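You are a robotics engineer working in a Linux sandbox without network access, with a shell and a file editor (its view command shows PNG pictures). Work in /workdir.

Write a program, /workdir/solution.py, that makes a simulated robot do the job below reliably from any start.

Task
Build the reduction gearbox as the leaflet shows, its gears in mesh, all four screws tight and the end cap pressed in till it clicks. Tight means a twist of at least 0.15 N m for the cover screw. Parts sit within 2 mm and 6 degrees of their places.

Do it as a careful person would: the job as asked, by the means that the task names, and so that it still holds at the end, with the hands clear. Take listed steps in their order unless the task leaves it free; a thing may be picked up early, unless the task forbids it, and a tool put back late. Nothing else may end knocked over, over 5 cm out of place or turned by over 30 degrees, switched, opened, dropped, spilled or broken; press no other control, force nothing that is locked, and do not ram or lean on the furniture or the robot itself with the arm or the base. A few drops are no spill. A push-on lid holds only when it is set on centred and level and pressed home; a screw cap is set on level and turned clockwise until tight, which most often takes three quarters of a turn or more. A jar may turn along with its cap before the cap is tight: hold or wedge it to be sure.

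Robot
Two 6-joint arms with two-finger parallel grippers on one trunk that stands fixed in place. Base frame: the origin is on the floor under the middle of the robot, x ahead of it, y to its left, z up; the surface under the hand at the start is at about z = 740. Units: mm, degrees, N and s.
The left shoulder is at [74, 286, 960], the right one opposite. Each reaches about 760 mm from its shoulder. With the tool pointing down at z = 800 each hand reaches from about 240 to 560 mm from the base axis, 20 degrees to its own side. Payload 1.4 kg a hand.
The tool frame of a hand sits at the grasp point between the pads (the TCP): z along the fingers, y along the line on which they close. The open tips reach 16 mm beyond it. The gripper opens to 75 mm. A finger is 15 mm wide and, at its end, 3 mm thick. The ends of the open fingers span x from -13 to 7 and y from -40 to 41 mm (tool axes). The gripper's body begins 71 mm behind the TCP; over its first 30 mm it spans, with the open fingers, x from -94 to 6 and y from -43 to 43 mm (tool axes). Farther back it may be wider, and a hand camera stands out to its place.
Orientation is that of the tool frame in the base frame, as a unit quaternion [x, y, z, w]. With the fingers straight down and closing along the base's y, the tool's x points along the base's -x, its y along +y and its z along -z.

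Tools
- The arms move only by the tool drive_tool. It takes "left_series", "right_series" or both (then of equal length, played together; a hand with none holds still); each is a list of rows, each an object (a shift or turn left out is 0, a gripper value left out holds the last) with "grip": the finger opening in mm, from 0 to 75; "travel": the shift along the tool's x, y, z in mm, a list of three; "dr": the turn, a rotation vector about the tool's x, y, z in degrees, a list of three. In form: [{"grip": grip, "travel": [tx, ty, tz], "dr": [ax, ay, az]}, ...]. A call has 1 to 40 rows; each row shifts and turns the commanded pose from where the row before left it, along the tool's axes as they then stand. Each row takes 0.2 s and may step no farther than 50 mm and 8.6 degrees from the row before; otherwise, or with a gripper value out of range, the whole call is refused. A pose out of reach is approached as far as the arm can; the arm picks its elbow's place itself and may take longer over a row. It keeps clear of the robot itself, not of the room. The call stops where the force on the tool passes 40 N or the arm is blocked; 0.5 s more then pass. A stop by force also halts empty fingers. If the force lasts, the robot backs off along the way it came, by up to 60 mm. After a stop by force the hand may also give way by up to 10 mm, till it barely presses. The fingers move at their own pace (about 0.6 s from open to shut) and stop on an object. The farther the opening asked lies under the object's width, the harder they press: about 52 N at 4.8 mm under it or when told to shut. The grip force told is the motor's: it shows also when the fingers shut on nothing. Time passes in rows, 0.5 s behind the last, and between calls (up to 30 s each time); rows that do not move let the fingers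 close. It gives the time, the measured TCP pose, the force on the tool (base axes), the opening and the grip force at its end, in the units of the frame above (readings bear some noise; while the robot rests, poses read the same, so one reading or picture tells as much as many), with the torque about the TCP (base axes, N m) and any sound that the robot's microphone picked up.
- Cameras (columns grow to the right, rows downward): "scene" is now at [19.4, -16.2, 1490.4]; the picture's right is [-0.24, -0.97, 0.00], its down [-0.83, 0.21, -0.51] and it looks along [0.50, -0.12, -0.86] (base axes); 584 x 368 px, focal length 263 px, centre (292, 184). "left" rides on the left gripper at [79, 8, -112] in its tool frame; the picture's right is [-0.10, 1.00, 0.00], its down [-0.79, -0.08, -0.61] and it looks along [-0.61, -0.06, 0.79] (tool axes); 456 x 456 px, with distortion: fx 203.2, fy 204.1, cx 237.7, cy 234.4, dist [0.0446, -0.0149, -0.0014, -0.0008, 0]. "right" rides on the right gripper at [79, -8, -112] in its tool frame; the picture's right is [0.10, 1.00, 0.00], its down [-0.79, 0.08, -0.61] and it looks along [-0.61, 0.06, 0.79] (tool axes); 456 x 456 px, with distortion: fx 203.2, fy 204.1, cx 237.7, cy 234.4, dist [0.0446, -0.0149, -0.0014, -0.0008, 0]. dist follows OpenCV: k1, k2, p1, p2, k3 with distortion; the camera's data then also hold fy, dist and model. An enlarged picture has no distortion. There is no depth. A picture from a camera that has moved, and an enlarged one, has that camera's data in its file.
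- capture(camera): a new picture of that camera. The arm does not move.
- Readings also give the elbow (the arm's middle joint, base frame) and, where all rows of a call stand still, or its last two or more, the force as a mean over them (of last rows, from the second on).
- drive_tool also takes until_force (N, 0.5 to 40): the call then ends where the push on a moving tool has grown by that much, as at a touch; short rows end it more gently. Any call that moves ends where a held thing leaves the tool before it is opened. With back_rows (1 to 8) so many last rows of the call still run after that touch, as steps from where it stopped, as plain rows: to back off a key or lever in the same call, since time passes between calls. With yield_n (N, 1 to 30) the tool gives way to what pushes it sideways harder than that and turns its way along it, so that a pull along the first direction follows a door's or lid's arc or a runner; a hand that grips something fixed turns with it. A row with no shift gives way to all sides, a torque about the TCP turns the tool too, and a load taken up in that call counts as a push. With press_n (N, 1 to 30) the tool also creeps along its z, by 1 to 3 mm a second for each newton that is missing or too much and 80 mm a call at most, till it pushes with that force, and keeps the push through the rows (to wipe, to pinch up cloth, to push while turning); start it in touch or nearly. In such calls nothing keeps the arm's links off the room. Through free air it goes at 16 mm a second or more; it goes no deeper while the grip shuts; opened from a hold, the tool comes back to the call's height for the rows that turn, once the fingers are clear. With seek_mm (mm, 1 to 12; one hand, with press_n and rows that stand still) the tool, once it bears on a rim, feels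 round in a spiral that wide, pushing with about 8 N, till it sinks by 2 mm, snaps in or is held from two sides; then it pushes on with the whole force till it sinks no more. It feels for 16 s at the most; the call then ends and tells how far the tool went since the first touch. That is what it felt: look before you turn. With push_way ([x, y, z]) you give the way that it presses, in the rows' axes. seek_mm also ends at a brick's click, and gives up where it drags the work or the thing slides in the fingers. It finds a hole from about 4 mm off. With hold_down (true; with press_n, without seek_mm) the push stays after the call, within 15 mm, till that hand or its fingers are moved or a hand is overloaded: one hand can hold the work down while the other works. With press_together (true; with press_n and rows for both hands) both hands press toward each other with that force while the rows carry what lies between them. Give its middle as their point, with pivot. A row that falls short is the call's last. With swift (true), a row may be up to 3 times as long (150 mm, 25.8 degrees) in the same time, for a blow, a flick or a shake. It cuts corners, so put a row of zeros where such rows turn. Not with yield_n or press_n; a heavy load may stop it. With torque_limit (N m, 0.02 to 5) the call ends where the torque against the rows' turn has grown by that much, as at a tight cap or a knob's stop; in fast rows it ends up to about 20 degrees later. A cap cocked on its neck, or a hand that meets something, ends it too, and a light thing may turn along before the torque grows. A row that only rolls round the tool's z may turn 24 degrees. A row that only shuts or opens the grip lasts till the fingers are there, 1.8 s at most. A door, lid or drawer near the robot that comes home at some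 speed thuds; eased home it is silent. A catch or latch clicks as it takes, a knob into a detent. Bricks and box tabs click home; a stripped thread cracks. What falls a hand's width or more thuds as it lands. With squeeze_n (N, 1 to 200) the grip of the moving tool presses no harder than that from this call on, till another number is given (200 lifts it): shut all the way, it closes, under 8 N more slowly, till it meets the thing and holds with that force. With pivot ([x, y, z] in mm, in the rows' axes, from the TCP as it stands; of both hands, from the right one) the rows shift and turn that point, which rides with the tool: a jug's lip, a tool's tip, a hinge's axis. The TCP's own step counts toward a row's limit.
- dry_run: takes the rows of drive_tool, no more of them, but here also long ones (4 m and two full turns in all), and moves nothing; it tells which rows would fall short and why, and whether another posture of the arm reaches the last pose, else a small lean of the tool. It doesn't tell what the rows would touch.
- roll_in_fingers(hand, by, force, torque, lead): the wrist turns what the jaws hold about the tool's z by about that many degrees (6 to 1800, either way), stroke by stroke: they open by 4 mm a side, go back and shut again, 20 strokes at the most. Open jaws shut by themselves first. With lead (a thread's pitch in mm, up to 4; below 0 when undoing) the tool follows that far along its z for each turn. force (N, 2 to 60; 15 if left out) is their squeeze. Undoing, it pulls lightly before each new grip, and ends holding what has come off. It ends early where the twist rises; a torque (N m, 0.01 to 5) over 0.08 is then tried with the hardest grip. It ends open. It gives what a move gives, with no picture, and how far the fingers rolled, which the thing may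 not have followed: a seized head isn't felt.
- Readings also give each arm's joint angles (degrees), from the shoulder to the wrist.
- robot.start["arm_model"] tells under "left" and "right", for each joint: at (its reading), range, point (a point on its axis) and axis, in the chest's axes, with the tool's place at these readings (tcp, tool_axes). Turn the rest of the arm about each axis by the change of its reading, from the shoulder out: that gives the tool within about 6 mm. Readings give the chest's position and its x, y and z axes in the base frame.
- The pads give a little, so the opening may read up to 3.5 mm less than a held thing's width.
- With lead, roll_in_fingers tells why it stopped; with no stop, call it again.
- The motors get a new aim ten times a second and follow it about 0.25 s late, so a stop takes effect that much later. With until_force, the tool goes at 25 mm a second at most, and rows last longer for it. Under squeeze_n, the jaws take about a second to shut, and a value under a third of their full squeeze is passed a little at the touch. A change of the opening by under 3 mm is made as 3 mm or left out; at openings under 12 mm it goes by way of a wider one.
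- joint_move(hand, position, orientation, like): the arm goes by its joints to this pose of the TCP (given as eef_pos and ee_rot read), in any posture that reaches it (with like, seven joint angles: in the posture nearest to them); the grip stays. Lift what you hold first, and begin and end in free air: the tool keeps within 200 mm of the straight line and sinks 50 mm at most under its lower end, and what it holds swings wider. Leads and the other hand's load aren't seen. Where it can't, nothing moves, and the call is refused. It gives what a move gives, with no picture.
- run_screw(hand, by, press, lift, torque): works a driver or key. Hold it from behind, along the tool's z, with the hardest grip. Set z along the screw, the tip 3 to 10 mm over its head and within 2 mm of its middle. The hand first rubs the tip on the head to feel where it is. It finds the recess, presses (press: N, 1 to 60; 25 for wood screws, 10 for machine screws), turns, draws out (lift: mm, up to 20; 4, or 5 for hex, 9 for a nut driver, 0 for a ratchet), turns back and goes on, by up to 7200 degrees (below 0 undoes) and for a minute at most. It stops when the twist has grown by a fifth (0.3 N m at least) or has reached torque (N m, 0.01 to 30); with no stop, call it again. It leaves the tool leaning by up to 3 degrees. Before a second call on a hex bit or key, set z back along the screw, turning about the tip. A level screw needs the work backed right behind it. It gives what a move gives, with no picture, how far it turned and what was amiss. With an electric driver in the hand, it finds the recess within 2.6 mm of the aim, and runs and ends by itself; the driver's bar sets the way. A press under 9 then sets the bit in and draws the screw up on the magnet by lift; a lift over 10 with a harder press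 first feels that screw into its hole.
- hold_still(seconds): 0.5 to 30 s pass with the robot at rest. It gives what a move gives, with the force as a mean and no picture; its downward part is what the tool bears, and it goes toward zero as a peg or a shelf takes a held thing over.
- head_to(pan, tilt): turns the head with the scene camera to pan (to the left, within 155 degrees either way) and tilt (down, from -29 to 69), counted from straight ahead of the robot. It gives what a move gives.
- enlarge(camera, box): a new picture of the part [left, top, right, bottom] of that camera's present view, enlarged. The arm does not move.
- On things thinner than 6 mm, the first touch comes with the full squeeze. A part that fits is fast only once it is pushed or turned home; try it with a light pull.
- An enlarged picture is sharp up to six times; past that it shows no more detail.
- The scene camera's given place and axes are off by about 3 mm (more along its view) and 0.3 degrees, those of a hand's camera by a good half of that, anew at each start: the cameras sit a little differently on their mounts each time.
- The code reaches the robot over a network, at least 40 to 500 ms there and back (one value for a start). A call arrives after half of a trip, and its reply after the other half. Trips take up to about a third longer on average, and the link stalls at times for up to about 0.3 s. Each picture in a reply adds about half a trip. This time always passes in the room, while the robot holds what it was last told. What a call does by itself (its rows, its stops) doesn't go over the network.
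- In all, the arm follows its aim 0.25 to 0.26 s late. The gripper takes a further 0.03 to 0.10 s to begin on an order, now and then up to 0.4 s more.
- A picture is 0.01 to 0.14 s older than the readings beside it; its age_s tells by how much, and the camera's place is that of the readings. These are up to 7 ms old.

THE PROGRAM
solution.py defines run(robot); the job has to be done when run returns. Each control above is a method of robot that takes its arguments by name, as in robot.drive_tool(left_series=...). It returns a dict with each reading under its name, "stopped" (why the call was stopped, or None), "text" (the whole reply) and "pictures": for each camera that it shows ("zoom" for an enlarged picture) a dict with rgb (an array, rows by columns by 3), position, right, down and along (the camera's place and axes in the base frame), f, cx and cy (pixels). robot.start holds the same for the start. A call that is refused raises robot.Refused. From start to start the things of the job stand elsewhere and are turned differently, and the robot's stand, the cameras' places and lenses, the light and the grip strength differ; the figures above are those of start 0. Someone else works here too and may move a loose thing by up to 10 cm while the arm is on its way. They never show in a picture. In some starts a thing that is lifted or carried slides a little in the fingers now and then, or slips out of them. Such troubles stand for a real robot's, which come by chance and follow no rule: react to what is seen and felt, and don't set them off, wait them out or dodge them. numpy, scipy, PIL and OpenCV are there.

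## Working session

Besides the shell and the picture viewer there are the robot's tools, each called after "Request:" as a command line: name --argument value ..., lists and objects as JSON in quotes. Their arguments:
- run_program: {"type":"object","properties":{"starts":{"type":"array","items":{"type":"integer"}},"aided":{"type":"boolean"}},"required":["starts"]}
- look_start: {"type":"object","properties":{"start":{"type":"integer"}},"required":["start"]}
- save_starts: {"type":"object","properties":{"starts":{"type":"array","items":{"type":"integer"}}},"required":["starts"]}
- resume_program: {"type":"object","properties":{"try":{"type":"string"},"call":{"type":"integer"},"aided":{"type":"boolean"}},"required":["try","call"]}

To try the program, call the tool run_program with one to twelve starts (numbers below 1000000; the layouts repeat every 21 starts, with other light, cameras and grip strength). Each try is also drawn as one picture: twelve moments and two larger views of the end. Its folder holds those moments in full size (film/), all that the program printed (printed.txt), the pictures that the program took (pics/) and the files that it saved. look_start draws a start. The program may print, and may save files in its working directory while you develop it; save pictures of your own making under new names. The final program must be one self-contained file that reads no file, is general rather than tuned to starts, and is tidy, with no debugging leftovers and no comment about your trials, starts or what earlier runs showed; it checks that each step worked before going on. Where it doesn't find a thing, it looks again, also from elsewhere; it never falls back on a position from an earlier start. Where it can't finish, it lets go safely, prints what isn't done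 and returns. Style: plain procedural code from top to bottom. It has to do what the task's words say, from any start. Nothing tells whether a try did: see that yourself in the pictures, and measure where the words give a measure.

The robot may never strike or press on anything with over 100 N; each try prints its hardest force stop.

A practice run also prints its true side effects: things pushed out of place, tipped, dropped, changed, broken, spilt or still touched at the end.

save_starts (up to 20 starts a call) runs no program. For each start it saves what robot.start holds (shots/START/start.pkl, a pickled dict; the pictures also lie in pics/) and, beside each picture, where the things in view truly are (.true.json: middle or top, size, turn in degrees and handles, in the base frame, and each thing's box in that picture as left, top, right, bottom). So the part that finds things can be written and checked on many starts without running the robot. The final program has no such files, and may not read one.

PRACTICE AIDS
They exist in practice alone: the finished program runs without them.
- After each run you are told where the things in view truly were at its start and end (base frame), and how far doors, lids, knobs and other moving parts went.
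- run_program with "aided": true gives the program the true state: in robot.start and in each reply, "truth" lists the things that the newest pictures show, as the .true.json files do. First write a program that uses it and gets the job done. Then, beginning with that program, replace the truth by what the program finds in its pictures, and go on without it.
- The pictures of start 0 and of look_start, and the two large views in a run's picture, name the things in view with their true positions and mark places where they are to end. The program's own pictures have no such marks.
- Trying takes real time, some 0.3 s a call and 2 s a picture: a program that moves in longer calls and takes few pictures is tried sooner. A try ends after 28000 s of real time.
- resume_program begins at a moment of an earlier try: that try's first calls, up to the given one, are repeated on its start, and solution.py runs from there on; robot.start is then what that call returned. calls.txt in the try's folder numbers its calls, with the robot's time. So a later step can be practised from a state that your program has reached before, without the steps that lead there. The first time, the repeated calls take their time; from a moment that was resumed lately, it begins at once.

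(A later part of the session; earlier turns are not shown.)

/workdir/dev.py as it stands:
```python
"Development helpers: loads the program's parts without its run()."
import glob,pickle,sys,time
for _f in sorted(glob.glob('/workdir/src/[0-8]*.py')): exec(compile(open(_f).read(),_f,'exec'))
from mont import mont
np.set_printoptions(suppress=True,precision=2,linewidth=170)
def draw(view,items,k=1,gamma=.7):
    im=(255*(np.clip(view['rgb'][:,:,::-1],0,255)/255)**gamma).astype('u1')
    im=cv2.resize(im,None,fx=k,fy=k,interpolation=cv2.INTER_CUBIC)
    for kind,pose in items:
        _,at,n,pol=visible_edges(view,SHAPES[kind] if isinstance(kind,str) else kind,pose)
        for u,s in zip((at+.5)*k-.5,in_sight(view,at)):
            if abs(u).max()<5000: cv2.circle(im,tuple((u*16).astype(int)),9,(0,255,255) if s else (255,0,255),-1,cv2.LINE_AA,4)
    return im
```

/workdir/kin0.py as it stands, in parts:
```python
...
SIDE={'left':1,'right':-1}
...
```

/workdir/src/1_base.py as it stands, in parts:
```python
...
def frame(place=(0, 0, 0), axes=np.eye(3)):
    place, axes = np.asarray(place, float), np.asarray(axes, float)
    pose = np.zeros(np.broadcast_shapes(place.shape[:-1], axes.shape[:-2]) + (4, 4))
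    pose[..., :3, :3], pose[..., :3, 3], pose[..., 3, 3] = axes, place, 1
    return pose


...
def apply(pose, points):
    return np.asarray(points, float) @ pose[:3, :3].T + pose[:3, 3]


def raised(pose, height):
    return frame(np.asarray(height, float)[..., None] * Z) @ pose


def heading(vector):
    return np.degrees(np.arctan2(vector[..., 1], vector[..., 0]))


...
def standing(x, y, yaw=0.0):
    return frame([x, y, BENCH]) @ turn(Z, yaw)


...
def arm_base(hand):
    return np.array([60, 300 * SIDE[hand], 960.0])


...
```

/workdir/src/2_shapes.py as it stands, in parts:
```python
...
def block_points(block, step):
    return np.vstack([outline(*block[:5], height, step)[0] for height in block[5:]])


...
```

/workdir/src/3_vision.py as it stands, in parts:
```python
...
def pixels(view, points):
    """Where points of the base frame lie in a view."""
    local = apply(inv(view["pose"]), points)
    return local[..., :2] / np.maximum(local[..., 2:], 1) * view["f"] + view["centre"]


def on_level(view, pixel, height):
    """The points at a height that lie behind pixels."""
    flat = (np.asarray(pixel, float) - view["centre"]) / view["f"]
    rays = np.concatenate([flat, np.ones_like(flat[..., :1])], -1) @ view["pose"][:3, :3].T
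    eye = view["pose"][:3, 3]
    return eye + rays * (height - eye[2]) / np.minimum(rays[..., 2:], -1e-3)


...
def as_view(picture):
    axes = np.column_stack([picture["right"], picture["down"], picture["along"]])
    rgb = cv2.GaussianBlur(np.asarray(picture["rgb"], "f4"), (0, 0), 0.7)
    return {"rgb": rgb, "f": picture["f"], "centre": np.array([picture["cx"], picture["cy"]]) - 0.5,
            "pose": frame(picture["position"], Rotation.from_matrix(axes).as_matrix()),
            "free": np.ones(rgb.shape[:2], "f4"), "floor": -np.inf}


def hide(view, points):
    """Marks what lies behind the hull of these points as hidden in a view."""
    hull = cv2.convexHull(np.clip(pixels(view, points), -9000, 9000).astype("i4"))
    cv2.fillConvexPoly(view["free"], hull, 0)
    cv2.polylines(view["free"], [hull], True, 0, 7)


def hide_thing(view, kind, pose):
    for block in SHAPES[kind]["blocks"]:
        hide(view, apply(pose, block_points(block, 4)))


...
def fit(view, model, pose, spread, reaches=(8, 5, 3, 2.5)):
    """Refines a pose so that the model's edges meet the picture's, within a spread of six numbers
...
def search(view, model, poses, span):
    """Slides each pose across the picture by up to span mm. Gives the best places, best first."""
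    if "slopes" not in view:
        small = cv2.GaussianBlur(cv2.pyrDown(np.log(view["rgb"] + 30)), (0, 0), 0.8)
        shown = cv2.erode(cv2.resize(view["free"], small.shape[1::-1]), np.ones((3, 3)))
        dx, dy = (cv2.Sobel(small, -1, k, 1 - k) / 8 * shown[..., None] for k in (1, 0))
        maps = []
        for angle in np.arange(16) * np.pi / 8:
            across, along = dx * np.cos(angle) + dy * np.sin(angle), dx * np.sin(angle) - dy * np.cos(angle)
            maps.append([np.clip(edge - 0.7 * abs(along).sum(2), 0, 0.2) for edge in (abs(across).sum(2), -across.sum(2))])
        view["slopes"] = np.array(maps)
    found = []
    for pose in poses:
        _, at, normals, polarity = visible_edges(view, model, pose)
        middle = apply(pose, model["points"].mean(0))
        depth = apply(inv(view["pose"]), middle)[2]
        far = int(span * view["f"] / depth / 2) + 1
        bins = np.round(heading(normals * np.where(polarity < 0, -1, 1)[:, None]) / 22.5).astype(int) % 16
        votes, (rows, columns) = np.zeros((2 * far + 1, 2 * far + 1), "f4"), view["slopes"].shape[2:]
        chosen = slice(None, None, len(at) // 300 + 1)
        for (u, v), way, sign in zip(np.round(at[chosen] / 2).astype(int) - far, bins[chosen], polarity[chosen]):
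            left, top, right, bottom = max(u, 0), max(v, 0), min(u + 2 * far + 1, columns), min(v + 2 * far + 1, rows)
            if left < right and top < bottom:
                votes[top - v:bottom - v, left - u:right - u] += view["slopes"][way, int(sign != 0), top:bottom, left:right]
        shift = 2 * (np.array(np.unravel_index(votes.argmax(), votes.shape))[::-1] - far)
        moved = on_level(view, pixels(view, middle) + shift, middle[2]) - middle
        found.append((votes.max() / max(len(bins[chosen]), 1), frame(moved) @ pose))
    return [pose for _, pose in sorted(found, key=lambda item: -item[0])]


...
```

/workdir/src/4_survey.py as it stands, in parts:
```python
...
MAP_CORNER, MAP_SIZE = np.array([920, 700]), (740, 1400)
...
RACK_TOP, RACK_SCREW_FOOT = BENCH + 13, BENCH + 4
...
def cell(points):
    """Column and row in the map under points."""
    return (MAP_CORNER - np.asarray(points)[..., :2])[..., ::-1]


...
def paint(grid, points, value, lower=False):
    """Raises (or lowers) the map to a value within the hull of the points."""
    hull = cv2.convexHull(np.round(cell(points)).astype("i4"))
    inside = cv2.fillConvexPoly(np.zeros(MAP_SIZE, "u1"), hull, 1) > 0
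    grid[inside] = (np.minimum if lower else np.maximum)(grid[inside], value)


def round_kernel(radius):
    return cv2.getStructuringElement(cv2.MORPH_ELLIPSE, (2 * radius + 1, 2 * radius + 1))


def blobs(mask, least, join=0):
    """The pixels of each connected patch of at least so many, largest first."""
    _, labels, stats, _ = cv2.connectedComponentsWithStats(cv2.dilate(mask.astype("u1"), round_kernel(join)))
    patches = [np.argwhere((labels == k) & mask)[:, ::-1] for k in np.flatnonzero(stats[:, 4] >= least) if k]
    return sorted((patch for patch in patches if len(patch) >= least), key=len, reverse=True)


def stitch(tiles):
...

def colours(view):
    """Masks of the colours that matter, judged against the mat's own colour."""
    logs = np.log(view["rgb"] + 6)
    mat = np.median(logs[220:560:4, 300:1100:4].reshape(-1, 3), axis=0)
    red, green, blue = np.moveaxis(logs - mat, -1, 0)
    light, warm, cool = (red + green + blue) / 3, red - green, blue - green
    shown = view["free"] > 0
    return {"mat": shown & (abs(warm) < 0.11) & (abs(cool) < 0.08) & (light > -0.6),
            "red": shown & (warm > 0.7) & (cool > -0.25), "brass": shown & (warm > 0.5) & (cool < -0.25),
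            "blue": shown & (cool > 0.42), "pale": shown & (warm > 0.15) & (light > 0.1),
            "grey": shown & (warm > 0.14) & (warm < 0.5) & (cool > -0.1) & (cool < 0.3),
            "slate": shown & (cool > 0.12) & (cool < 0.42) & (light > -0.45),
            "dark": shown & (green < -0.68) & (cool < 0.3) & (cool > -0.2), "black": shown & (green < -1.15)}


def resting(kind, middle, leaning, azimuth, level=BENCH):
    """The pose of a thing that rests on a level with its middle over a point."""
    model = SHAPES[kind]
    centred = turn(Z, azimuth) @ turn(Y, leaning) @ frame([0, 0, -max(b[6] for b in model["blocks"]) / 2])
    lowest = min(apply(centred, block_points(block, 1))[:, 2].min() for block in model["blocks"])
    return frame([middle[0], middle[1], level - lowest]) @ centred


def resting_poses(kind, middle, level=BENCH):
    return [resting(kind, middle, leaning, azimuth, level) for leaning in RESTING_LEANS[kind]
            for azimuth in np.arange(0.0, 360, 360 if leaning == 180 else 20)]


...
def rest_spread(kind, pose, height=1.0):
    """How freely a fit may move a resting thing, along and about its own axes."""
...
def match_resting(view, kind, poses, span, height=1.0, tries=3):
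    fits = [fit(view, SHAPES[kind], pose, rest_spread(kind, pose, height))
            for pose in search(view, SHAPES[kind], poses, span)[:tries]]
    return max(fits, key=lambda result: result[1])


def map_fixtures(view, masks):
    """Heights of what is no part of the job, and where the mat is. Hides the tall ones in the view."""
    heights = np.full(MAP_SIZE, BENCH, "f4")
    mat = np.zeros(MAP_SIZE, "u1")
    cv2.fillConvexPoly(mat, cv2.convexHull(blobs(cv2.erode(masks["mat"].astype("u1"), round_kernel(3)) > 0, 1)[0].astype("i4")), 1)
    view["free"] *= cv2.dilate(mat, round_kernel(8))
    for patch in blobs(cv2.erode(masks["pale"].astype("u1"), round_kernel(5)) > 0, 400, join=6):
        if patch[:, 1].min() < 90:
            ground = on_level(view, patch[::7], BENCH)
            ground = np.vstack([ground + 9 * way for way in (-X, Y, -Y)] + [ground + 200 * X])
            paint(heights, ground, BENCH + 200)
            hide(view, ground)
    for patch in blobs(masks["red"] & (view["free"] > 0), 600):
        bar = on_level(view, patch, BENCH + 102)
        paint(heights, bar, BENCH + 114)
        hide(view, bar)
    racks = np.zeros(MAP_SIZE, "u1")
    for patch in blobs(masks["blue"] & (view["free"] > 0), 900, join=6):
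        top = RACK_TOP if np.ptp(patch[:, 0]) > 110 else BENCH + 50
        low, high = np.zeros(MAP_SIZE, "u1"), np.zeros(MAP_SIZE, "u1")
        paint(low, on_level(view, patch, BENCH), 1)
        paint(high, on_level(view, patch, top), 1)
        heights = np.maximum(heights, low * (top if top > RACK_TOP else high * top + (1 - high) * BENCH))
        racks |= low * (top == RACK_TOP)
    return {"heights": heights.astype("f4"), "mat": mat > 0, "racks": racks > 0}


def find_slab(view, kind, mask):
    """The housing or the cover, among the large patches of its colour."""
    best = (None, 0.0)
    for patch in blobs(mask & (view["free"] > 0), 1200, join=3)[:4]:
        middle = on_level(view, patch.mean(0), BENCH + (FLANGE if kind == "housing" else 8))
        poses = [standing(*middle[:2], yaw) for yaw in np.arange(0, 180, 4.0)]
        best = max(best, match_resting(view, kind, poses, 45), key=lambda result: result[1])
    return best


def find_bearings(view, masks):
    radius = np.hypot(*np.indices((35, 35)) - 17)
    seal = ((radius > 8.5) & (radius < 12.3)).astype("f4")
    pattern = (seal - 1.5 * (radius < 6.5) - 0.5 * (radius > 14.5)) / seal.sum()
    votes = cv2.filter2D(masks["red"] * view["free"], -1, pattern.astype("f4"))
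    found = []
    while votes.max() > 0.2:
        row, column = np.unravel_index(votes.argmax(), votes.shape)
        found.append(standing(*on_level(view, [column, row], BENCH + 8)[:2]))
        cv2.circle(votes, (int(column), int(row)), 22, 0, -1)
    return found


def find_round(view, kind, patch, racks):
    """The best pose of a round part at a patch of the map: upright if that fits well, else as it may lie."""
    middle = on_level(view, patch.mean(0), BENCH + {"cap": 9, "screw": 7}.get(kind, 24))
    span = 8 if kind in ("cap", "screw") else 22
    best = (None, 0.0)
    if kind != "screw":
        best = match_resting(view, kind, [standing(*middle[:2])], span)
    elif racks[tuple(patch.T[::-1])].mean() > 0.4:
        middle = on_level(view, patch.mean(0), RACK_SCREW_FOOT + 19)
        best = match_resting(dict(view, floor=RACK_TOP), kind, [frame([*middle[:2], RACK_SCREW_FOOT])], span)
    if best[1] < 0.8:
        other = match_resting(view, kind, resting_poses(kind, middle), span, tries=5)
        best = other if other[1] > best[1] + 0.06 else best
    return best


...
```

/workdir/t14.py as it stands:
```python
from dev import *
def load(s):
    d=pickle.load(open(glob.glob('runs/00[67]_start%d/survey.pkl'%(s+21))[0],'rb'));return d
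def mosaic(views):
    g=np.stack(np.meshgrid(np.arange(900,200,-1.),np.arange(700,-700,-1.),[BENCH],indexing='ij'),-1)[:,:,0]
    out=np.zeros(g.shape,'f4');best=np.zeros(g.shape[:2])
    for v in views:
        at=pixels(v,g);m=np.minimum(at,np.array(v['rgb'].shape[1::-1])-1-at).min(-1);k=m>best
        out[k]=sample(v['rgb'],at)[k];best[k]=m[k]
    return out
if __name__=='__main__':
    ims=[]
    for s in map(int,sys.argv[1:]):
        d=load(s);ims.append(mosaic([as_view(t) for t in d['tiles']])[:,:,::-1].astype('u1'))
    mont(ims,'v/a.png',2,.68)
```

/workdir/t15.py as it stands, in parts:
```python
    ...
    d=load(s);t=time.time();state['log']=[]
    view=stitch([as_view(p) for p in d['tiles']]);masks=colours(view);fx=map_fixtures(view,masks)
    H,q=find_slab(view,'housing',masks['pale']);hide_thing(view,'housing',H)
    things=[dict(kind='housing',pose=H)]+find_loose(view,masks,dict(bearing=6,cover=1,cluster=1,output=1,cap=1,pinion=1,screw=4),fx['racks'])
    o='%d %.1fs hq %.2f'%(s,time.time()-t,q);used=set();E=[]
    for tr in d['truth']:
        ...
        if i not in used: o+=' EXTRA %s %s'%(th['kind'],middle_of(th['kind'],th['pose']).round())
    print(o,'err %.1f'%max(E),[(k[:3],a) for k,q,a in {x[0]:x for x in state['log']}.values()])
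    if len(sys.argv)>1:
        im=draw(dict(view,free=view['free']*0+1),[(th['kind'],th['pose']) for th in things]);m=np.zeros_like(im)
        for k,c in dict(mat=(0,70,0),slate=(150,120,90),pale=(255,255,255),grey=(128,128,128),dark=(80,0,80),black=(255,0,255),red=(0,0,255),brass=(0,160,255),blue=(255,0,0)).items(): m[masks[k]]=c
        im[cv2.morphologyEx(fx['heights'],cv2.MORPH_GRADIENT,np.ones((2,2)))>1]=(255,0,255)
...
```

View /workdir/v/a.png

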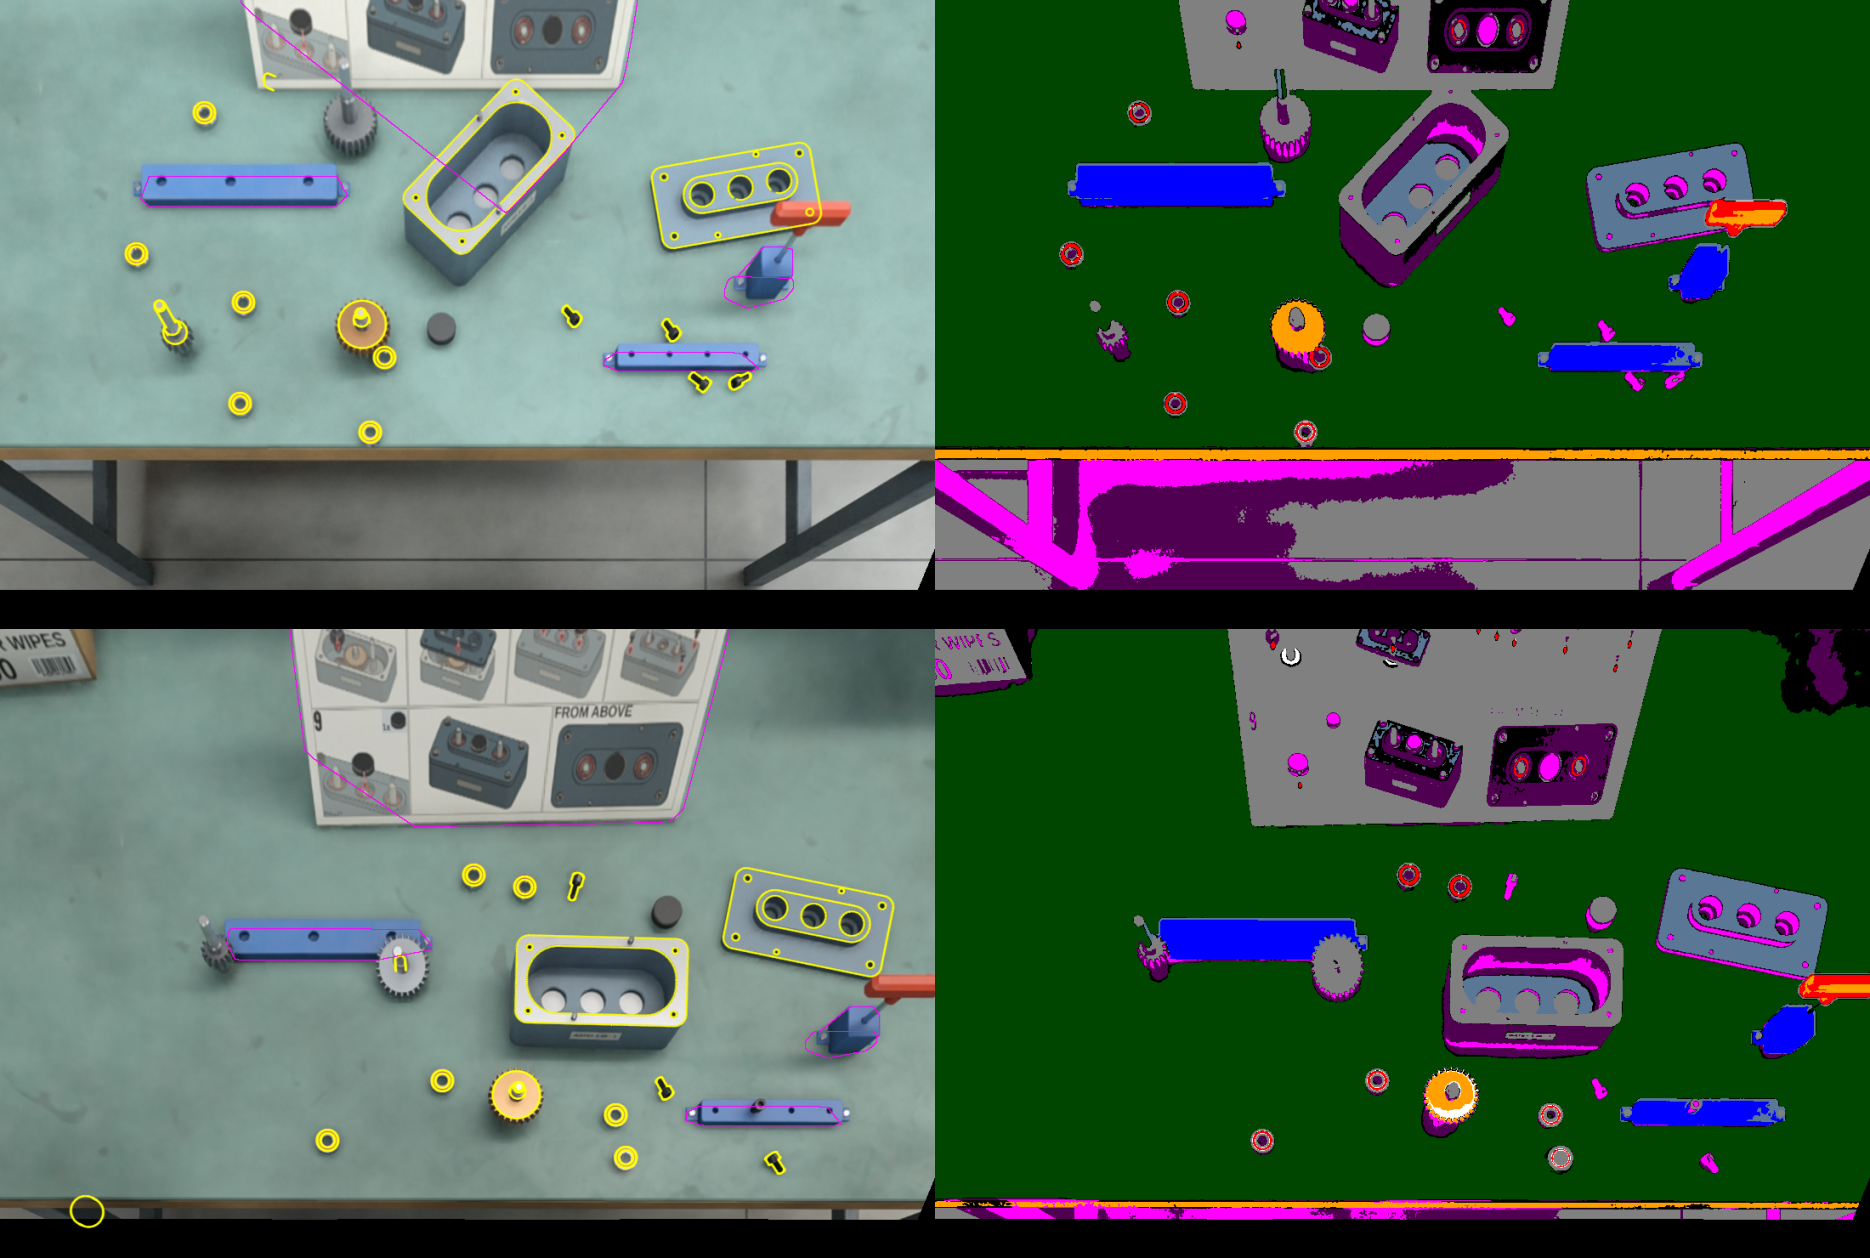

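```bash
cd /workdir/src; python - <<'E'
s=open('4_survey.py').read()
a=s.index('def colours(');b=s.index('def resting(')
s=s[:a]+'''def colours(view):
    """Masks of the colours that matter, judged against the mat's own colour."""
    logs = np.log(view["rgb"] + 6)
    usual = np.median(logs[220:560:4, 300:1100:4].reshape(-1, 3), axis=0)
    red, green, blue = np.moveaxis(logs - usual, -1, 0)
    light, warm, cool = (red + green + blue) / 3, red - green, blue - green
    mat, fixture = (abs(warm - 0.02) < 0.12) & (abs(cool) < 0.09) & (light > -1.1), cool > 0.4
    return {"mat": mat, "blue": fixture, "thing": ~mat & ~fixture, "dark": ~mat & (cool < 0.4) & (green < -0.35),
            "red": (warm > 0.6) & (cool > -0.33 * warm), "brass": (warm > 0.4) & (cool < -0.33 * warm),
            "pale": (warm > 0.15) & (light > 0.1), "slate": (cool > 0.12) & (cool < 0.4) & (light > -0.45)}


'''+s[b:]
a=s.index('def map_fixtures(');b=s.index('def find_slab(')
s=s[:a]+'''def silhouette(view, kind, pose):
    cut = {**view, "free": np.ones(view["free"].shape, "u1")}
    hide_thing(cut, kind, pose, rim=1)
    return cut["free"] == 0


def hide_clutter(view, masks):
    """Hides the leaflet and all else that reaches the map's border. Gives the mat and the clutter's heights."""
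    mat = cv2.convexHull(blobs(cv2.erode(masks["mat"].astype("u1"), round_kernel(3)) > 0, 1)[0].astype("i4"))
    mat = cv2.fillConvexPoly(np.zeros(MAP_SIZE, "u1"), mat, 1)
    solid = cv2.morphologyEx((~masks["mat"] * view["free"]).astype("u1"), cv2.MORPH_OPEN, np.ones((41, 41)))
    labels = cv2.connectedComponents(solid)[1]
    clutter = cv2.dilate((np.isin(labels, labels[[0, 1, 2]]) * solid).astype("u1"), round_kernel(5)) * mat
    view["free"] *= (1 - clutter) * cv2.dilate(mat, round_kernel(2))
    return (mat > 0) & (clutter == 0), BENCH + np.minimum(4 * cv2.distanceTransform(clutter, cv2.DIST_L2, 3), 300)


def add_fixtures(view, masks, heights):
    """Enters the key, its stand and the racks in the heights, and hides their fittings. Gives the racks' tops."""
    for patch in blobs(masks["red"] & (view["free"] > 0), 700):
        bar = on_level(view, patch, BENCH + 100)
        paint(heights, bar, BENCH + 114)
        hide(view, bar)
    racks = np.zeros(MAP_SIZE, "u1")
    for patch in blobs(masks["blue"] & (view["free"] > 0), 900, join=6):
        top = RACK_TOP if np.ptp(patch[:, 0]) > 110 else BENCH + 40
        low, high = np.zeros(MAP_SIZE, "u1"), np.zeros(MAP_SIZE, "u1")
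        paint(low, on_level(view, patch, BENCH), 1)
        paint(high, on_level(view, patch, top - 3), 1)
        heights[(low & high) > 0] = np.maximum(heights[(low & high) > 0], top)
        racks |= low * (top == RACK_TOP)
    return racks > 0


'''+s[b:]
a=s.index('def find_round(')
s=s[:a]+'''def find_round(view, masks, kind, patch, racks):
    """The best pose of a round part at a patch of the map, upright or as it may lie, and a score for it."""
    mine = np.zeros(MAP_SIZE, bool)
    mine[tuple(patch.T[::-1])] = True
    middle = on_level(view, patch.mean(0), BENCH + {"cap": 9, "screw": 7}.get(kind, 24))
    span = 8 if kind in ("cap", "screw") else 22

    def scored(pose, quality):
        body = silhouette(view, kind, pose)
        filled = 1 - (body & masks["mat"]).sum() / body.sum()
        return pose, quality * filled * ((body & mine).sum() / len(patch)) ** 0.5

    fits = [(None, 0.0)]
    if kind != "screw":
        fits.append(scored(*match_resting(view, kind, [standing(*middle[:2])], span)))
    elif racks[mine].mean() > 0.6:
        foot = frame([*on_level(view, patch.mean(0), RACK_SCREW_FOOT + 19)[:2], RACK_SCREW_FOOT])
        return scored(*match_resting(dict(view, floor=RACK_TOP), kind, [foot], span))
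    if fits[-1][1] < 0.7:
        for pose in search(view, SHAPES[kind], resting_poses(kind, middle), span)[:6]:
            pose, score = scored(*fit(view, SHAPES[kind], pose, rest_spread(kind, pose)))
            fits.append((pose, score - 0.05 * (kind != "screw")))
    return max(fits, key=lambda result: result[1])


def find_loose(view, masks, wanted, racks):
    """The round parts that the map shows; wanted tells how many of each kind there should be."""
    found = []

    def add(kind, pose):
        found.append({"kind": kind, "pose": pose})
        hide_thing(view, kind, pose)

    for pose in find_bearings(view, masks)[:wanted["bearing"]]:
        add("bearing", pose)
    for kind, colour, least, most in (("cluster", "brass", 500, 9000), ("output", "thing", 1600, 9000),
                                      ("cap", "dark", 500, 1900), ("pinion", "thing", 300, 3000),
                                      ("screw", "dark", 75, 700)):
        mask = cv2.morphologyEx((masks[colour] * view["free"]).astype("u1"), cv2.MORPH_OPEN, round_kernel(1)) > 0
        patches = [patch for patch in blobs(mask, least, join=2 * (colour == "thing")) if len(patch) < most]
        fits = [find_round(view, masks, kind, patch, racks) for patch in patches[:10 * bool(wanted[kind])]]
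        for pose, score in sorted(fits, key=lambda result: -result[1])[:wanted[kind]]:
            state["log"].append((kind, round(score, 2), [round(float(f[1]), 2) for f in fits]))
            if score > 0.35:
                add(kind, pose)
    return found
'''
open('4_survey.py','w').write(s)
s=open('3_vision.py').read()
s=s.replace("def hide(view, points):","def hide(view, points, rim=7):").replace("True, 0, 7)","True, 0, rim)").replace("def hide_thing(view, kind, pose):","def hide_thing(view, kind, pose, rim=7):").replace("hide(view, apply(pose, block_points(block, 4)))","hide(view, apply(pose, block_points(block, 4)), rim)")
open('3_vision.py','w').write(s)
s=open('../t15.py').read()
a=s.index("    view=stitch");b=s.index("    o='%d")
s=s[:a]+'''    tiles=[as_view(p) for p in d['tiles']];hv=as_view(d['housing'])
    view=stitch(tiles);masks=colours(view)
    H,q=find_slab(view,'housing',masks['pale'])
    H6,q6=fit(hv,SHAPES['housing'],H,(20,20,20,3,3,3))
    tr=[t for t in d['truth'] if 'housing' in t['name']][0];Ht=standing(*tr['centre'][:2],heading(H6[:3,0]));fix=Ht@inv(H6);H=Ht
    view=stitch([dict(v,pose=fix@v['pose']) for v in tiles]);masks=colours(view)
    hide_thing(view,'housing',H);C,qc=find_slab(view,'cover',masks['slate']);hide_thing(view,'cover',C)
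    mat,heights=hide_clutter(view,masks);racks=add_fixtures(view,masks,heights);fx=dict(heights=heights)
    things=[dict(kind='housing',pose=H),dict(kind='cover',pose=C)]+find_loose(view,masks,dict(bearing=6,cover=1,cluster=1,output=1,cap=1,pinion=1,screw=4),racks)
'''+s[b:]
s=s.replace("'%d %.1fs hq %.2f'%(s,time.time()-t,q)","'%d %.1fs cq %.2f'%(s,time.time()-t,qc)").replace("grey=(128,128,128),dark=(80,0,80),black=(255,0,255)","dark=(180,0,180)").replace("mat=(0,70,0),slate=(150,120,90),pale=(255,255,255)","mat=(0,70,0),thing=(128,128,128)")
open('../t15.py','w').write(s)
E
cd ..; python t15.py; python t15.py 5 11 >/dev/null
```

```text
0 9.0s cq 0.84 err 2.2 [('clu', [0.82]), ('out', [0.7]), ('cap', [0.88]), ('pin', [0.51, 0.26, 0.14, 0.05]), ('scr', [0.73, 0.54, 0.52, 0.7, 0.61])]
1 11.7s cq 0.83 MISS output [509.0, 219.0, 780.0] EXTRA output [527. 232. 759.] err 5.4 [('clu', [0.86]), ('out', [0.72, 0.01]), ('cap', [0.05, 0.3, 0.86]), ('pin', [0.03, 0.58, 0.0, 0.03, 0.24, 0.0, 0.35]), ('scr', [0.0, 0.77, 0.72, 0.0, 0.95, 0.01, 0.0, 0.95])]
2 12.8s cq 0.84 MISS screw [556.0, -136.0, 745.0] EXTRA screw [ 908. -658.  746.] err 1.7 [('clu', [0.83]), ('out', [0.64, 0.13, 0.12]), ('cap', [0.83]), ('pin', [0.39, 0.13, 0.02, 0.2, 0.43]), ('scr', [0.09, 0.72, 0.65, 0.13, 0.91, 0.72, 0.91, 0.74, 0.0, 0.21])]
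3 14.1s cq 0.86 MISS cap [339.0, -229.0, 746.0] MISS screw [361.0, -111.0, 745.0] MISS screw [304.0, -156.0, 745.0] MISS screw [382.0, -514.0, 745.0] EXTRA cap [ 748. -136.  746.] EXTRA screw [868. 540. 746.] EXTRA screw [866. 557. 746.] EXTRA screw [865. 576. 746.] err 2.0 [('clu', [0.85, 0.49]), ('out', [0.13, 0.72, 0.01]), ('cap', [0.37]), ('pin', [0.22, 0.34, 0.01, 0.46, 0.24]), ('scr', [0.4, 0.41, 0.26, 0.4, 0.0, 0.09, 0.79, 0.88, 0.73, 0.56])]
4 9.7s cq 0.90 err 2.0 [('clu', [0.87]), ('out', [0.73]), ('cap', [0.0, 0.82]), ('pin', [0.37, 0.0, 0.43, 0.04]), ('scr', [0.03, 0.73, 0.72, 0.67, 0.67, 0.05])]
5 11.6s cq 0.72 MISS bearing [499.0, 51.0, 744.0] MISS bearing [412.0, 68.0, 744.0] MISS bearing [563.0, 217.0, 744.0] MISS bearing [619.0, 341.0, 744.0] MISS bearing [783.0, 262.0, 744.0] MISS bearing [445.0, 220.0, 744.0] MISS output [763.0, 90.0, 780.0] MISS cluster [517.0, 75.0, 768.0] MISS pinion [508.0, 284.0, 780.0] MISS cover [688.0, -358.0, 749.0] MISS cap [532.0, -14.0, 746.0] MISS screw [550.0, -165.0, 745.0] MISS screw [534.0, -281.0, 746.0] MISS screw [473.0, -315.0, 746.0] MISS screw [474.0, -365.0, 745.0] EXTRA cover [ 641. -428.  748.] EXTRA bearing [571. 267. 744.] EXTRA bearing [515. 144. 744.] EXTRA bearing [399. 148. 744.] EXTRA bearing [453. -19. 744.] EXTRA bearing [733. 188. 744.] EXTRA bearing [366.  -4. 744.] EXTRA cluster [471.   4. 767.] EXTRA cap [486. -85. 746.] EXTRA pinion [462. 212. 780.] EXTRA screw [ 428. -434.  747.] EXTRA screw [ 427. -385.  746.] EXTRA screw [ 503. -236.  746.] EXTRA screw [ 487. -352.  746.] err 0.0 [('clu', [0.83]), ('cap', [0.84, 0.39, 0.32, 0.3]), ('pin', [0.18, 0.07, 0.4]), ('scr', [0.41, 0.66, 0.74, 0.75, 0.71, 0.59, 0.32, 0.33, 0.43, 0.46])]
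6 13.4s cq 0.95 MISS screw [350.0, -278.0, 756.0] MISS screw [350.0, -322.0, 756.0] EXTRA screw [861. 496. 746.] err 3.2 [('clu', [0.85]), ('out', [0.0, 0.66, 0.47]), ('cap', [0.88]), ('pin', [0.14, 0.37, 0.49, 0.33, 0.26, 0.0, 0.0]), ('scr', [0.0, 0.0, 0.38, 0.04, 0.02, 0.78, 0.73, 0.29, 0.0, 0.0])]
7 8.7s cq 0.94 MISS screw [506.0, -535.0, 745.0] err 3.3 [('clu', [0.82]), ('out', [0.7]), ('cap', [0.39, 0.86, 0.16]), ('pin', [0.72, 0.09]), ('scr', [0.19, 0.0, 0.76, 0.77, 0.75, 0.02])]
8 12.3s cq 0.82 MISS screw [332.0, -273.0, 745.0] MISS screw [501.0, -408.0, 745.0] EXTRA screw [ 910. -658.  746.] EXTRA screw [ 910. -658.  746.] err 5.0 [('clu', [0.75]), ('out', [0.63, 0.03]), ('cap', [0.85, 0.0, 0.35, 0.04]), ('pin', [0.08, 0.44, 0.0, 0.37, 0.09, 0.02]), ('scr', [0.09, 0.04, 0.56, 0.68, 0.64, 0.74, 0.91, 0.19, 0.79])]
9 11.9s cq 0.85 MISS pinion [432.0, 18.0, 780.0] EXTRA pinion [897. 476. 758.] err 1.7 [('clu', [0.85]), ('out', [0.68]), ('cap', [0.87]), ('pin', [0.47, 0.04, 0.42, 0.02]), ('scr', [0.69, 0.72, 0.68, 0.63, 0.0, 0.28, 0.5, 0.27, 0.39])]
10 13.0s cq 0.86 MISS pinion [716.0, 322.0, 780.0] MISS screw [400.0, -228.0, 756.0] err 4.2 [('clu', [0.87]), ('out', [0.24, 0.64]), ('cap', [0.02, 0.87, 0.04, 0.26, 0.24]), ('pin', [0.1, 0.2, 0.32, 0.0, 0.18]), ('scr', [0.13, 0.2, 0.28, 0.01, 0.73, 0.75, 0.67, 0.14, 0.02, 0.35])]
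11 14.7s cq 0.78 MISS screw [350.0, -378.0, 756.0] EXTRA screw [874. 444. 746.] err 2.3 [('clu', [0.82]), ('out', [0.7, 0.49, 0.21, 0.46]), ('cap', [0.3, 0.0, 0.88, 0.0, 0.34, 0.13]), ('pin', [0.53, 0.07, 0.43, 0.0, 0.53, 0.0, 0.18]), ('scr', [0.15, 0.56, 0.0, 0.77, 0.75, 0.76, 0.0, 0.0, 0.02, 0.0])]
12 13.1s cq 0.83 MISS pinion [373.0, 328.0, 780.0] EXTRA pinion [846. 511. 754.] err 2.6 [('clu', [0.77]), ('out', [0.73, 0.04]), ('cap', [0.86]), ('pin', [0.02, 0.45, 0.44, 0.03, 0.37, 0.63, 0.35]), ('scr', [0.33, 0.15, 0.28, 0.5, 0.67, 0.76, 0.0, 0.0, 0.61, 0.03])]
13 11.9s cq 0.76 MISS pinion [572.0, 432.0, 780.0] EXTRA bearing [613. 121. 744.] EXTRA bearing [666.  24. 744.] EXTRA screw [ 465. -202.  746.] err 2.4 [('clu', [0.85]), ('out', [0.62, 0.06]), ('cap', [0.85, 0.27]), ('pin', [0.04, 0.02, 0.34]), ('scr', [0.33, 0.14, 0.73, 0.71, 0.67, 0.71, 0.4, 0.35])]
14 13.0s cq 0.86 MISS screw [480.0, -106.0, 745.0] MISS screw [532.0, -210.0, 745.0] EXTRA screw [ 907. -609.  746.] EXTRA screw [ 907. -609.  746.] err 1.7 [('clu', [0.72]), ('out', [0.62, 0.22]), ('cap', [0.83, 0.33]), ('pin', [0.36, 0.44, 0.34, 0.19]), ('scr', [0.13, 0.14, 0.65, 0.59, 0.72, 0.68, 0.2, 0.69, 0.69, 0.0])]
15 9.2s cq 0.77 MISS screw [471.0, -389.0, 745.0] EXTRA screw [ 463. -381.  746.] err 2.4 [('clu', [0.83]), ('out', [0.68]), ('cap', [0.88, 0.28]), ('pin', [0.53, 0.22, 0.03]), ('scr', [0.72, 0.76, 0.62, 0.89, 0.36])]
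16 12.9s cq 0.93 MISS screw [461.0, -208.0, 745.0] MISS screw [403.0, -396.0, 745.0] EXTRA screw [ 913. -658.  746.] EXTRA screw [ 913. -658.  746.] EXTRA screw [ 583. -127.  745.] err 1.9 [('clu', [0.83]), ('out', [0.56, 0.11]), ('cap', [0.85, 0.32]), ('pin', [0.4, 0.14, 0.44, 0.04, 0.0]), ('scr', [0.22, 0.67, 0.72, 0.64, 0.61, 0.8, 0.05, 0.81])]
17 13.5s cq 0.89 EXTRA screw [914. 441. 746.] err 1.6 [('clu', [0.83]), ('out', [0.66]), ('cap', [0.89]), ('pin', [0.12, 0.39, 0.01, 0.09, 0.0]), ('scr', [0.3, 0.76, 0.73, 0.0, 0.6, 0.72, 0.0, 0.0, 0.11, 0.78])]
18 11.8s cq 0.89 MISS pinion [445.0, 470.0, 780.0] EXTRA pinion [876.  66. 754.] err 3.0 [('clu', [0.8]), ('out', [0.68, 0.53]), ('cap', [0.32, 0.86, 0.36]), ('pin', [0.48, 0.43]), ('scr', [0.4, 0.11, 0.69, 0.0, 0.75, 0.72, 0.94])]
19 13.8s cq 0.83 MISS pinion [409.0, 298.0, 780.0] EXTRA pinion [ 902. -626.  756.] err 1.6 [('clu', [0.84]), ('out', [0.58]), ('cap', [0.89]), ('pin', [0.36, 0.44, 0.02, 0.05, 0.47]), ('scr', [0.29, 0.32, 0.77, 0.75, 0.74, 0.74, 0.0, 0.17, 0.19, 0.1])]
```

View /workdir/v/a.png

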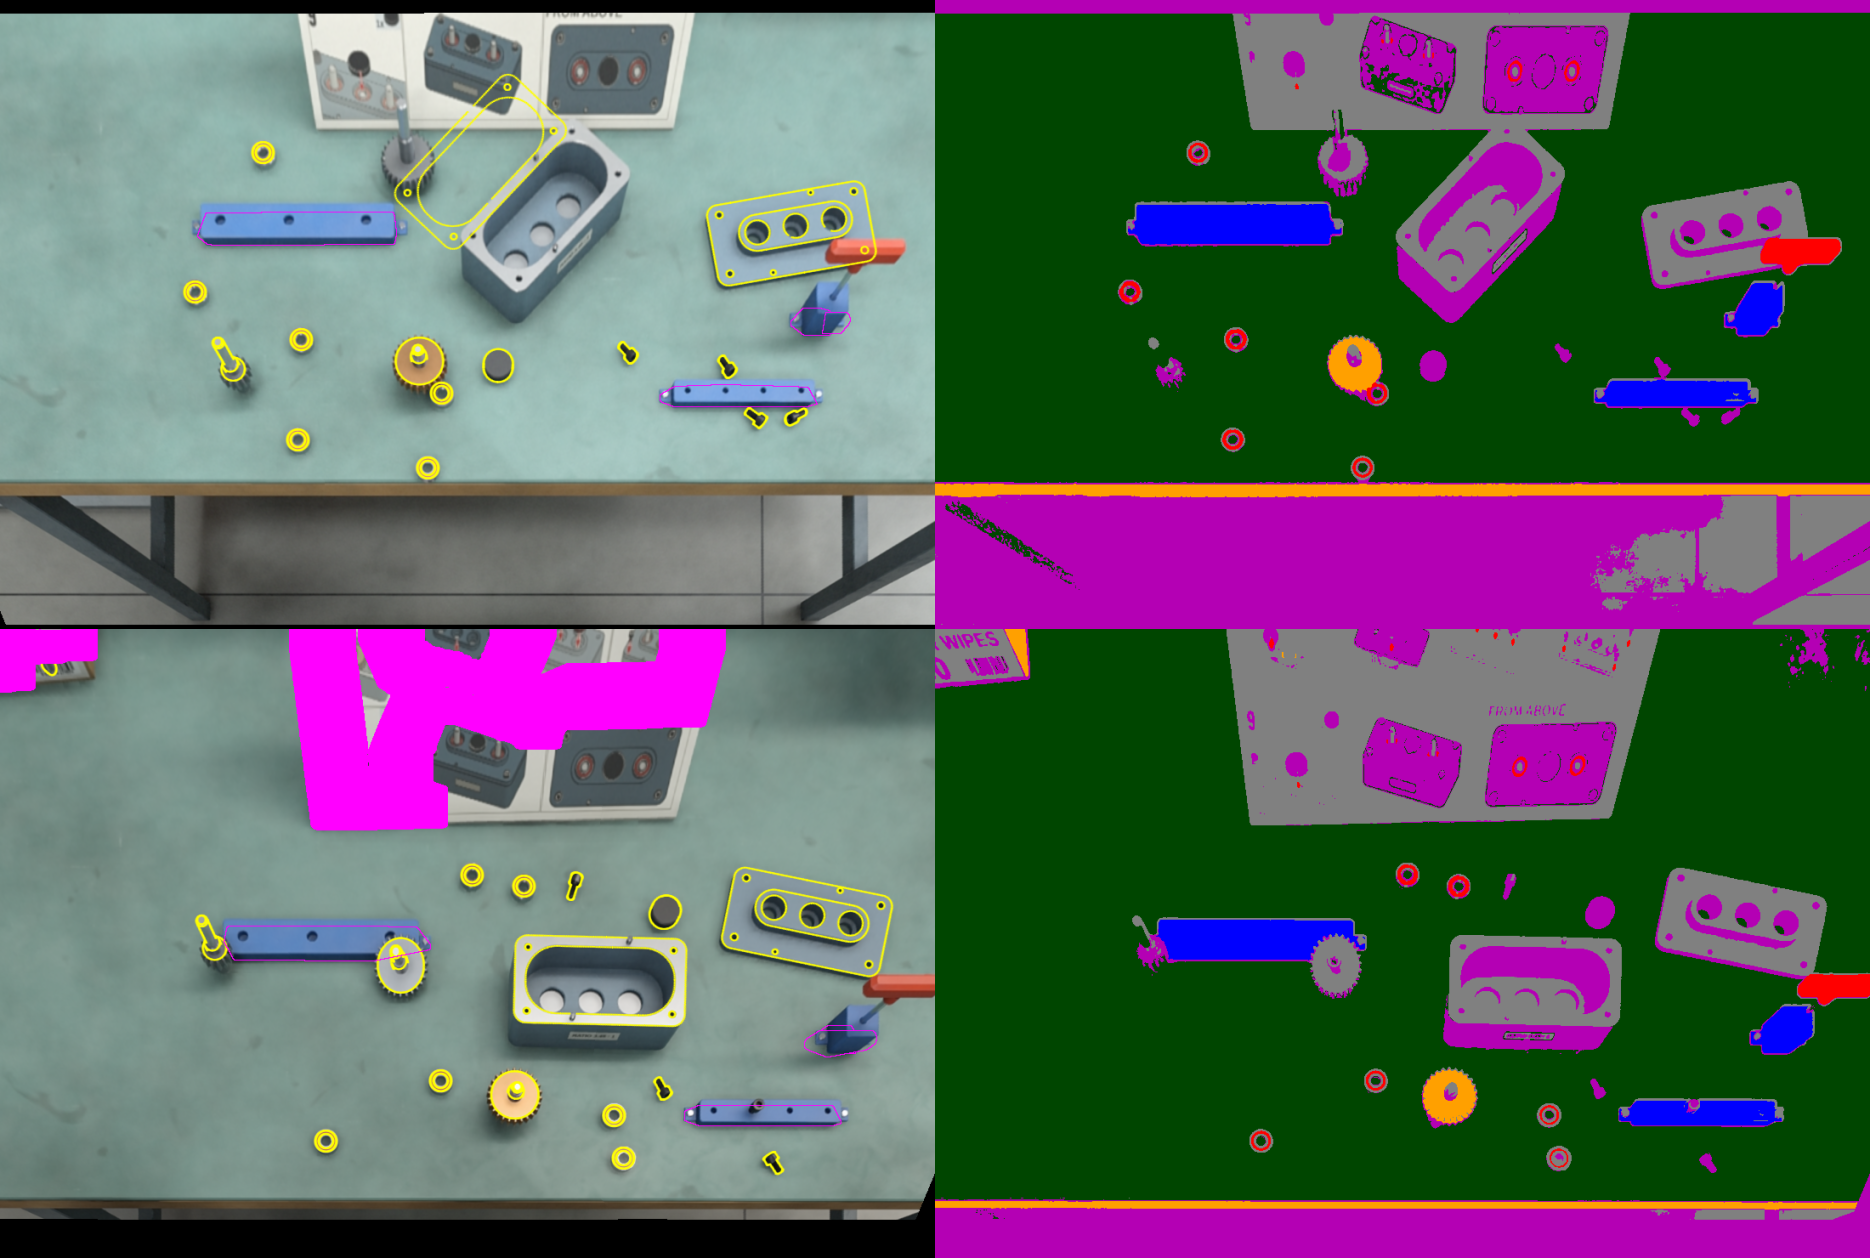

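```bash
cd /workdir/src; python - <<'E'
s=open('4_survey.py').read()
a=s.index('def hide_clutter(');b=s.index('def add_fixtures(')
s=s[:a]+'''def hide_clutter(view, masks):
    """Hides the leaflet and all else that reaches the map's far border. Gives the mat and the clutter's heights."""
    bare = np.zeros(MAP_SIZE, "u1")
    patch = blobs(cv2.morphologyEx(masks["mat"].astype("u1"), cv2.MORPH_OPEN, round_kernel(3)) > 0, 1)[0]
    bare[tuple(patch.T[::-1])] = 1
    mat = cv2.fillConvexPoly(np.zeros(MAP_SIZE, "u1"), cv2.convexHull(patch.astype("i4")), 1)
    solid = cv2.morphologyEx(((1 - bare) * view["free"]).astype("u1"), cv2.MORPH_OPEN, np.ones((41, 41)))
    labels = cv2.connectedComponents(solid)[1]
    clutter = cv2.dilate((np.isin(labels, labels[:40]) * solid).astype("u1") * mat, round_kernel(6))
    view["free"] *= (1 - clutter) * cv2.dilate(mat, round_kernel(2))
    return (mat > 0) & (clutter == 0), BENCH + np.minimum(4 * cv2.distanceTransform(clutter, cv2.DIST_L2, 3), 300)


'''+s[b:]
a=s.index('def find_slab(');b=s.index('def find_bearings(')
s=s[:a]+'''def find_slab(view, kind, level=BENCH):
    """The housing or the cover, anywhere on the bench."""
    poses = [raised(standing(560, -60, yaw), level - BENCH) for yaw in np.arange(0, 180, 4.0)]
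    return match_resting(view, kind, poses, 480, height=3)


'''+s[b:]
s=s.replace('''        body = silhouette(view, kind, pose)
        filled = 1 - (body & masks["mat"]).sum() / body.sum()
        return pose, quality * filled * ((body & mine).sum() / len(patch)) ** 0.5
''','''        blocks = SHAPES[kind]["blocks"]
        core = silhouette(view, [max(blocks, key=lambda block: block[2])], pose)
        filled = 1 - (core & masks["mat"]).sum() / max(core.sum(), 1)
        return pose, quality * filled * ((silhouette(view, blocks, pose) & mine).sum() / len(patch)) ** 0.5
''')
s=s.replace('''def silhouette(view, kind, pose):
    cut = {**view, "free": np.ones(view["free"].shape, "u1")}
    hide_thing(cut, kind, pose, rim=1)
    return cut["free"] == 0
''','''def silhouette(view, blocks, pose):
    inside = np.zeros(view["free"].shape, "u1")
    for block in blocks:
        at = np.round(pixels(view, apply(pose, block_points(block, 2))))
        cv2.fillConvexPoly(inside, cv2.convexHull(at.astype("i4")), 1)
    return inside > 0
''')
s=s.replace('''"dark": ~mat & (cool < 0.4) & (green < -0.35),''','''"dark": ~mat & (cool < 0.55) & (green < -0.3),''')
s=s.replace('''"brass": (warm > 0.4) & (cool < -0.33 * warm),
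            "pale": (warm > 0.15) & (light > 0.1), "slate": (cool > 0.12) & (cool < 0.4) & (light > -0.45)}''','''"brass": (warm > 0.4) & (cool < -0.33 * warm)}''')
s=s.replace('''if len(patch) < most]''','''
                   if len(patch) < most and max(norm(patch.mean(0) - cell(arm_base(hand))) < 790 for hand in SIDE)]''')
s=s.replace("if fits[-1][1] < 0.7:","if fits[-1][1] < 0.62:").replace("score - 0.05 *","score - 0.1 *")
open('4_survey.py','w').write(s)
s=open('3_vision.py').read()
s=s.replace("def hide(view, points, rim=7):","def hide(view, points):").replace("True, 0, rim)","True, 0, 7)").replace("def hide_thing(view, kind, pose, rim=7):","def hide_thing(view, kind, pose):").replace("block_points(block, 4)), rim)","block_points(block, 4)))").replace("len(at) // 300 + 1","len(at) // 200 + 1")
open('3_vision.py','w').write(s)
s=open('../t15.py').read()
s=s.replace(",masks['pale'])",")").replace(",masks['slate'])",")").replace("[(k[:3],a) for k,q,a in {x[0]:x for x in state['log']}.values()]","' '.join('%s %s/%.2f'%(k[:3],q,max([x for x in a if x<q-.005]+[0])) for k,q,a in {x[0]:x for x in state['log']}.values())")
open('../t15.py','w').write(s)
E
cd ..; python t15.py
```

```text
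0 16.5s cq 0.84 MISS screw [377.0, -423.0, 745.0] EXTRA screw [581.   2. 756.] err 2.2 clu 0.81/0.00 out 0.7/0.19 cap 0.85/0.13 pin 0.49/0.13 scr 0.5/0.46
1 16.0s cq 0.84 err 5.3 clu 0.85/0.00 out 0.66/0.00 cap 0.86/0.16 pin 0.62/0.28 scr 0.67/0.46
2 17.0s cq 0.85 MISS pinion [427.0, 246.0, 780.0] EXTRA pinion [ 285. -455.  759.] err 1.8 clu 0.82/0.00 out 0.66/0.09 cap 0.82/0.31 pin 0.44/0.43 scr 0.69/0.53
3 17.9s cq 0.86 MISS pinion [365.0, 312.0, 780.0] MISS screw [361.0, -111.0, 745.0] MISS screw [382.0, -514.0, 745.0] EXTRA pinion [238. 408. 757.] EXTRA screw [243. 194. 746.] err 1.3 clu 0.84/0.00 out 0.71/0.08 cap 0.86/0.32 pin 0.49/0.47 scr 0.33/0.30
4 15.8s cq 0.90 MISS screw [323.0, -379.0, 745.0] EXTRA screw [ 473. -477.  746.] err 2.0 clu 0.86/0.00 out 0.72/0.06 cap 0.81/0.24 pin 0.4/0.04 scr 0.57/0.44
5 18.9s cq 0.72 MISS screw [473.0, -315.0, 746.0] MISS screw [474.0, -365.0, 745.0] EXTRA screw [390. 105. 746.] EXTRA screw [390. 306. 746.] err 1.4 clu 0.84/0.00 out 0.65/0.12 cap 0.82/0.30 pin 0.42/0.39 scr 0.51/0.49
6 15.1s cq 0.95 MISS screw [350.0, -322.0, 756.0] EXTRA screw [241. 407. 746.] err 4.0 clu 0.84/0.00 out 0.66/0.00 cap 0.87/0.00 pin 0.48/0.19 scr 0.54/0.49
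7 15.4s cq 0.93 MISS screw [506.0, -535.0, 745.0] EXTRA screw [243. 405. 746.] err 3.3 clu 0.81/0.00 out 0.7/0.00 cap 0.85/0.34 pin 0.72/0.22 scr 0.51/0.47
8 17.5s cq 0.82 err 4.8 clu 0.74/0.00 out 0.65/0.00 cap 0.84/0.34 pin 0.45/0.43 scr 0.62/0.51
9 18.4s cq 0.85 err 2.9 clu 0.84/0.00 out 0.68/0.14 cap 0.85/0.01 pin 0.41/0.14 scr 0.68/0.30
10 14.8s cq 0.85 MISS screw [635.0, -145.0, 745.0] MISS screw [436.0, -391.0, 745.0] EXTRA screw [290. -79. 746.] EXTRA screw [291.  18. 746.] err 4.3 clu 0.87/0.00 out 0.67/0.00 cap 0.87/0.26 pin 0.4/0.18 scr 0.41/0.36
11 17.2s cq 0.78 err 4.0 clu 0.82/0.00 out 0.64/0.00 cap 0.88/0.19 pin 0.57/0.16 scr 0.57/0.49
12 15.1s cq 0.83 MISS screw [327.0, -358.0, 745.0] EXTRA screw [ 243. -189.  747.] err 3.0 clu 0.77/0.00 out 0.72/0.00 cap 0.85/0.06 pin 0.45/0.33 scr 0.6/0.46
13 18.4s cq 0.77 MISS screw [374.0, -285.0, 745.0] EXTRA bearing [613. 121. 744.] EXTRA bearing [666.  24. 744.] EXTRA screw [ 464. -202.  746.] EXTRA screw [343. 293. 746.] err 3.1 clu 0.84/0.00 out 0.65/0.03 cap 0.83/0.28 pin 0.41/0.32 scr 0.38/0.37
14 17.5s cq 0.87 err 2.2 clu 0.7/0.00 out 0.66/0.00 cap 0.83/0.34 pin 0.47/0.30 scr 0.6/0.57
15 15.5s cq 0.77 err 2.3 clu 0.82/0.00 out 0.69/0.13 cap 0.87/0.27 pin 0.57/0.25 scr 0.65/0.29
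16 17.9s cq 0.93 MISS screw [461.0, -208.0, 745.0] MISS screw [403.0, -396.0, 745.0] EXTRA screw [ 583. -126.  745.] EXTRA screw [291. 471. 746.] EXTRA screw [ 293. -452.  746.] err 4.1 clu 0.82/0.00 out 0.62/0.00 cap 0.83/0.32 pin 0.48/0.37 scr 0.39/0.32
17 17.7s cq 0.89 EXTRA screw [ 578. -421.  746.] err 1.5 clu 0.83/0.00 out 0.6/0.00 cap 0.87/0.28 pin 0.4/0.22 scr 0.65/0.41
18 15.5s cq 0.89 err 4.5 clu 0.79/0.00 out 0.68/0.00 cap 0.84/0.34 pin 0.51/0.49 scr 0.64/0.49
19 15.5s cq 0.83 err 1.7 clu 0.84/0.00 out 0.64/0.00 cap 0.88/0.39 pin 0.46/0.23 scr 0.72/0.37
```

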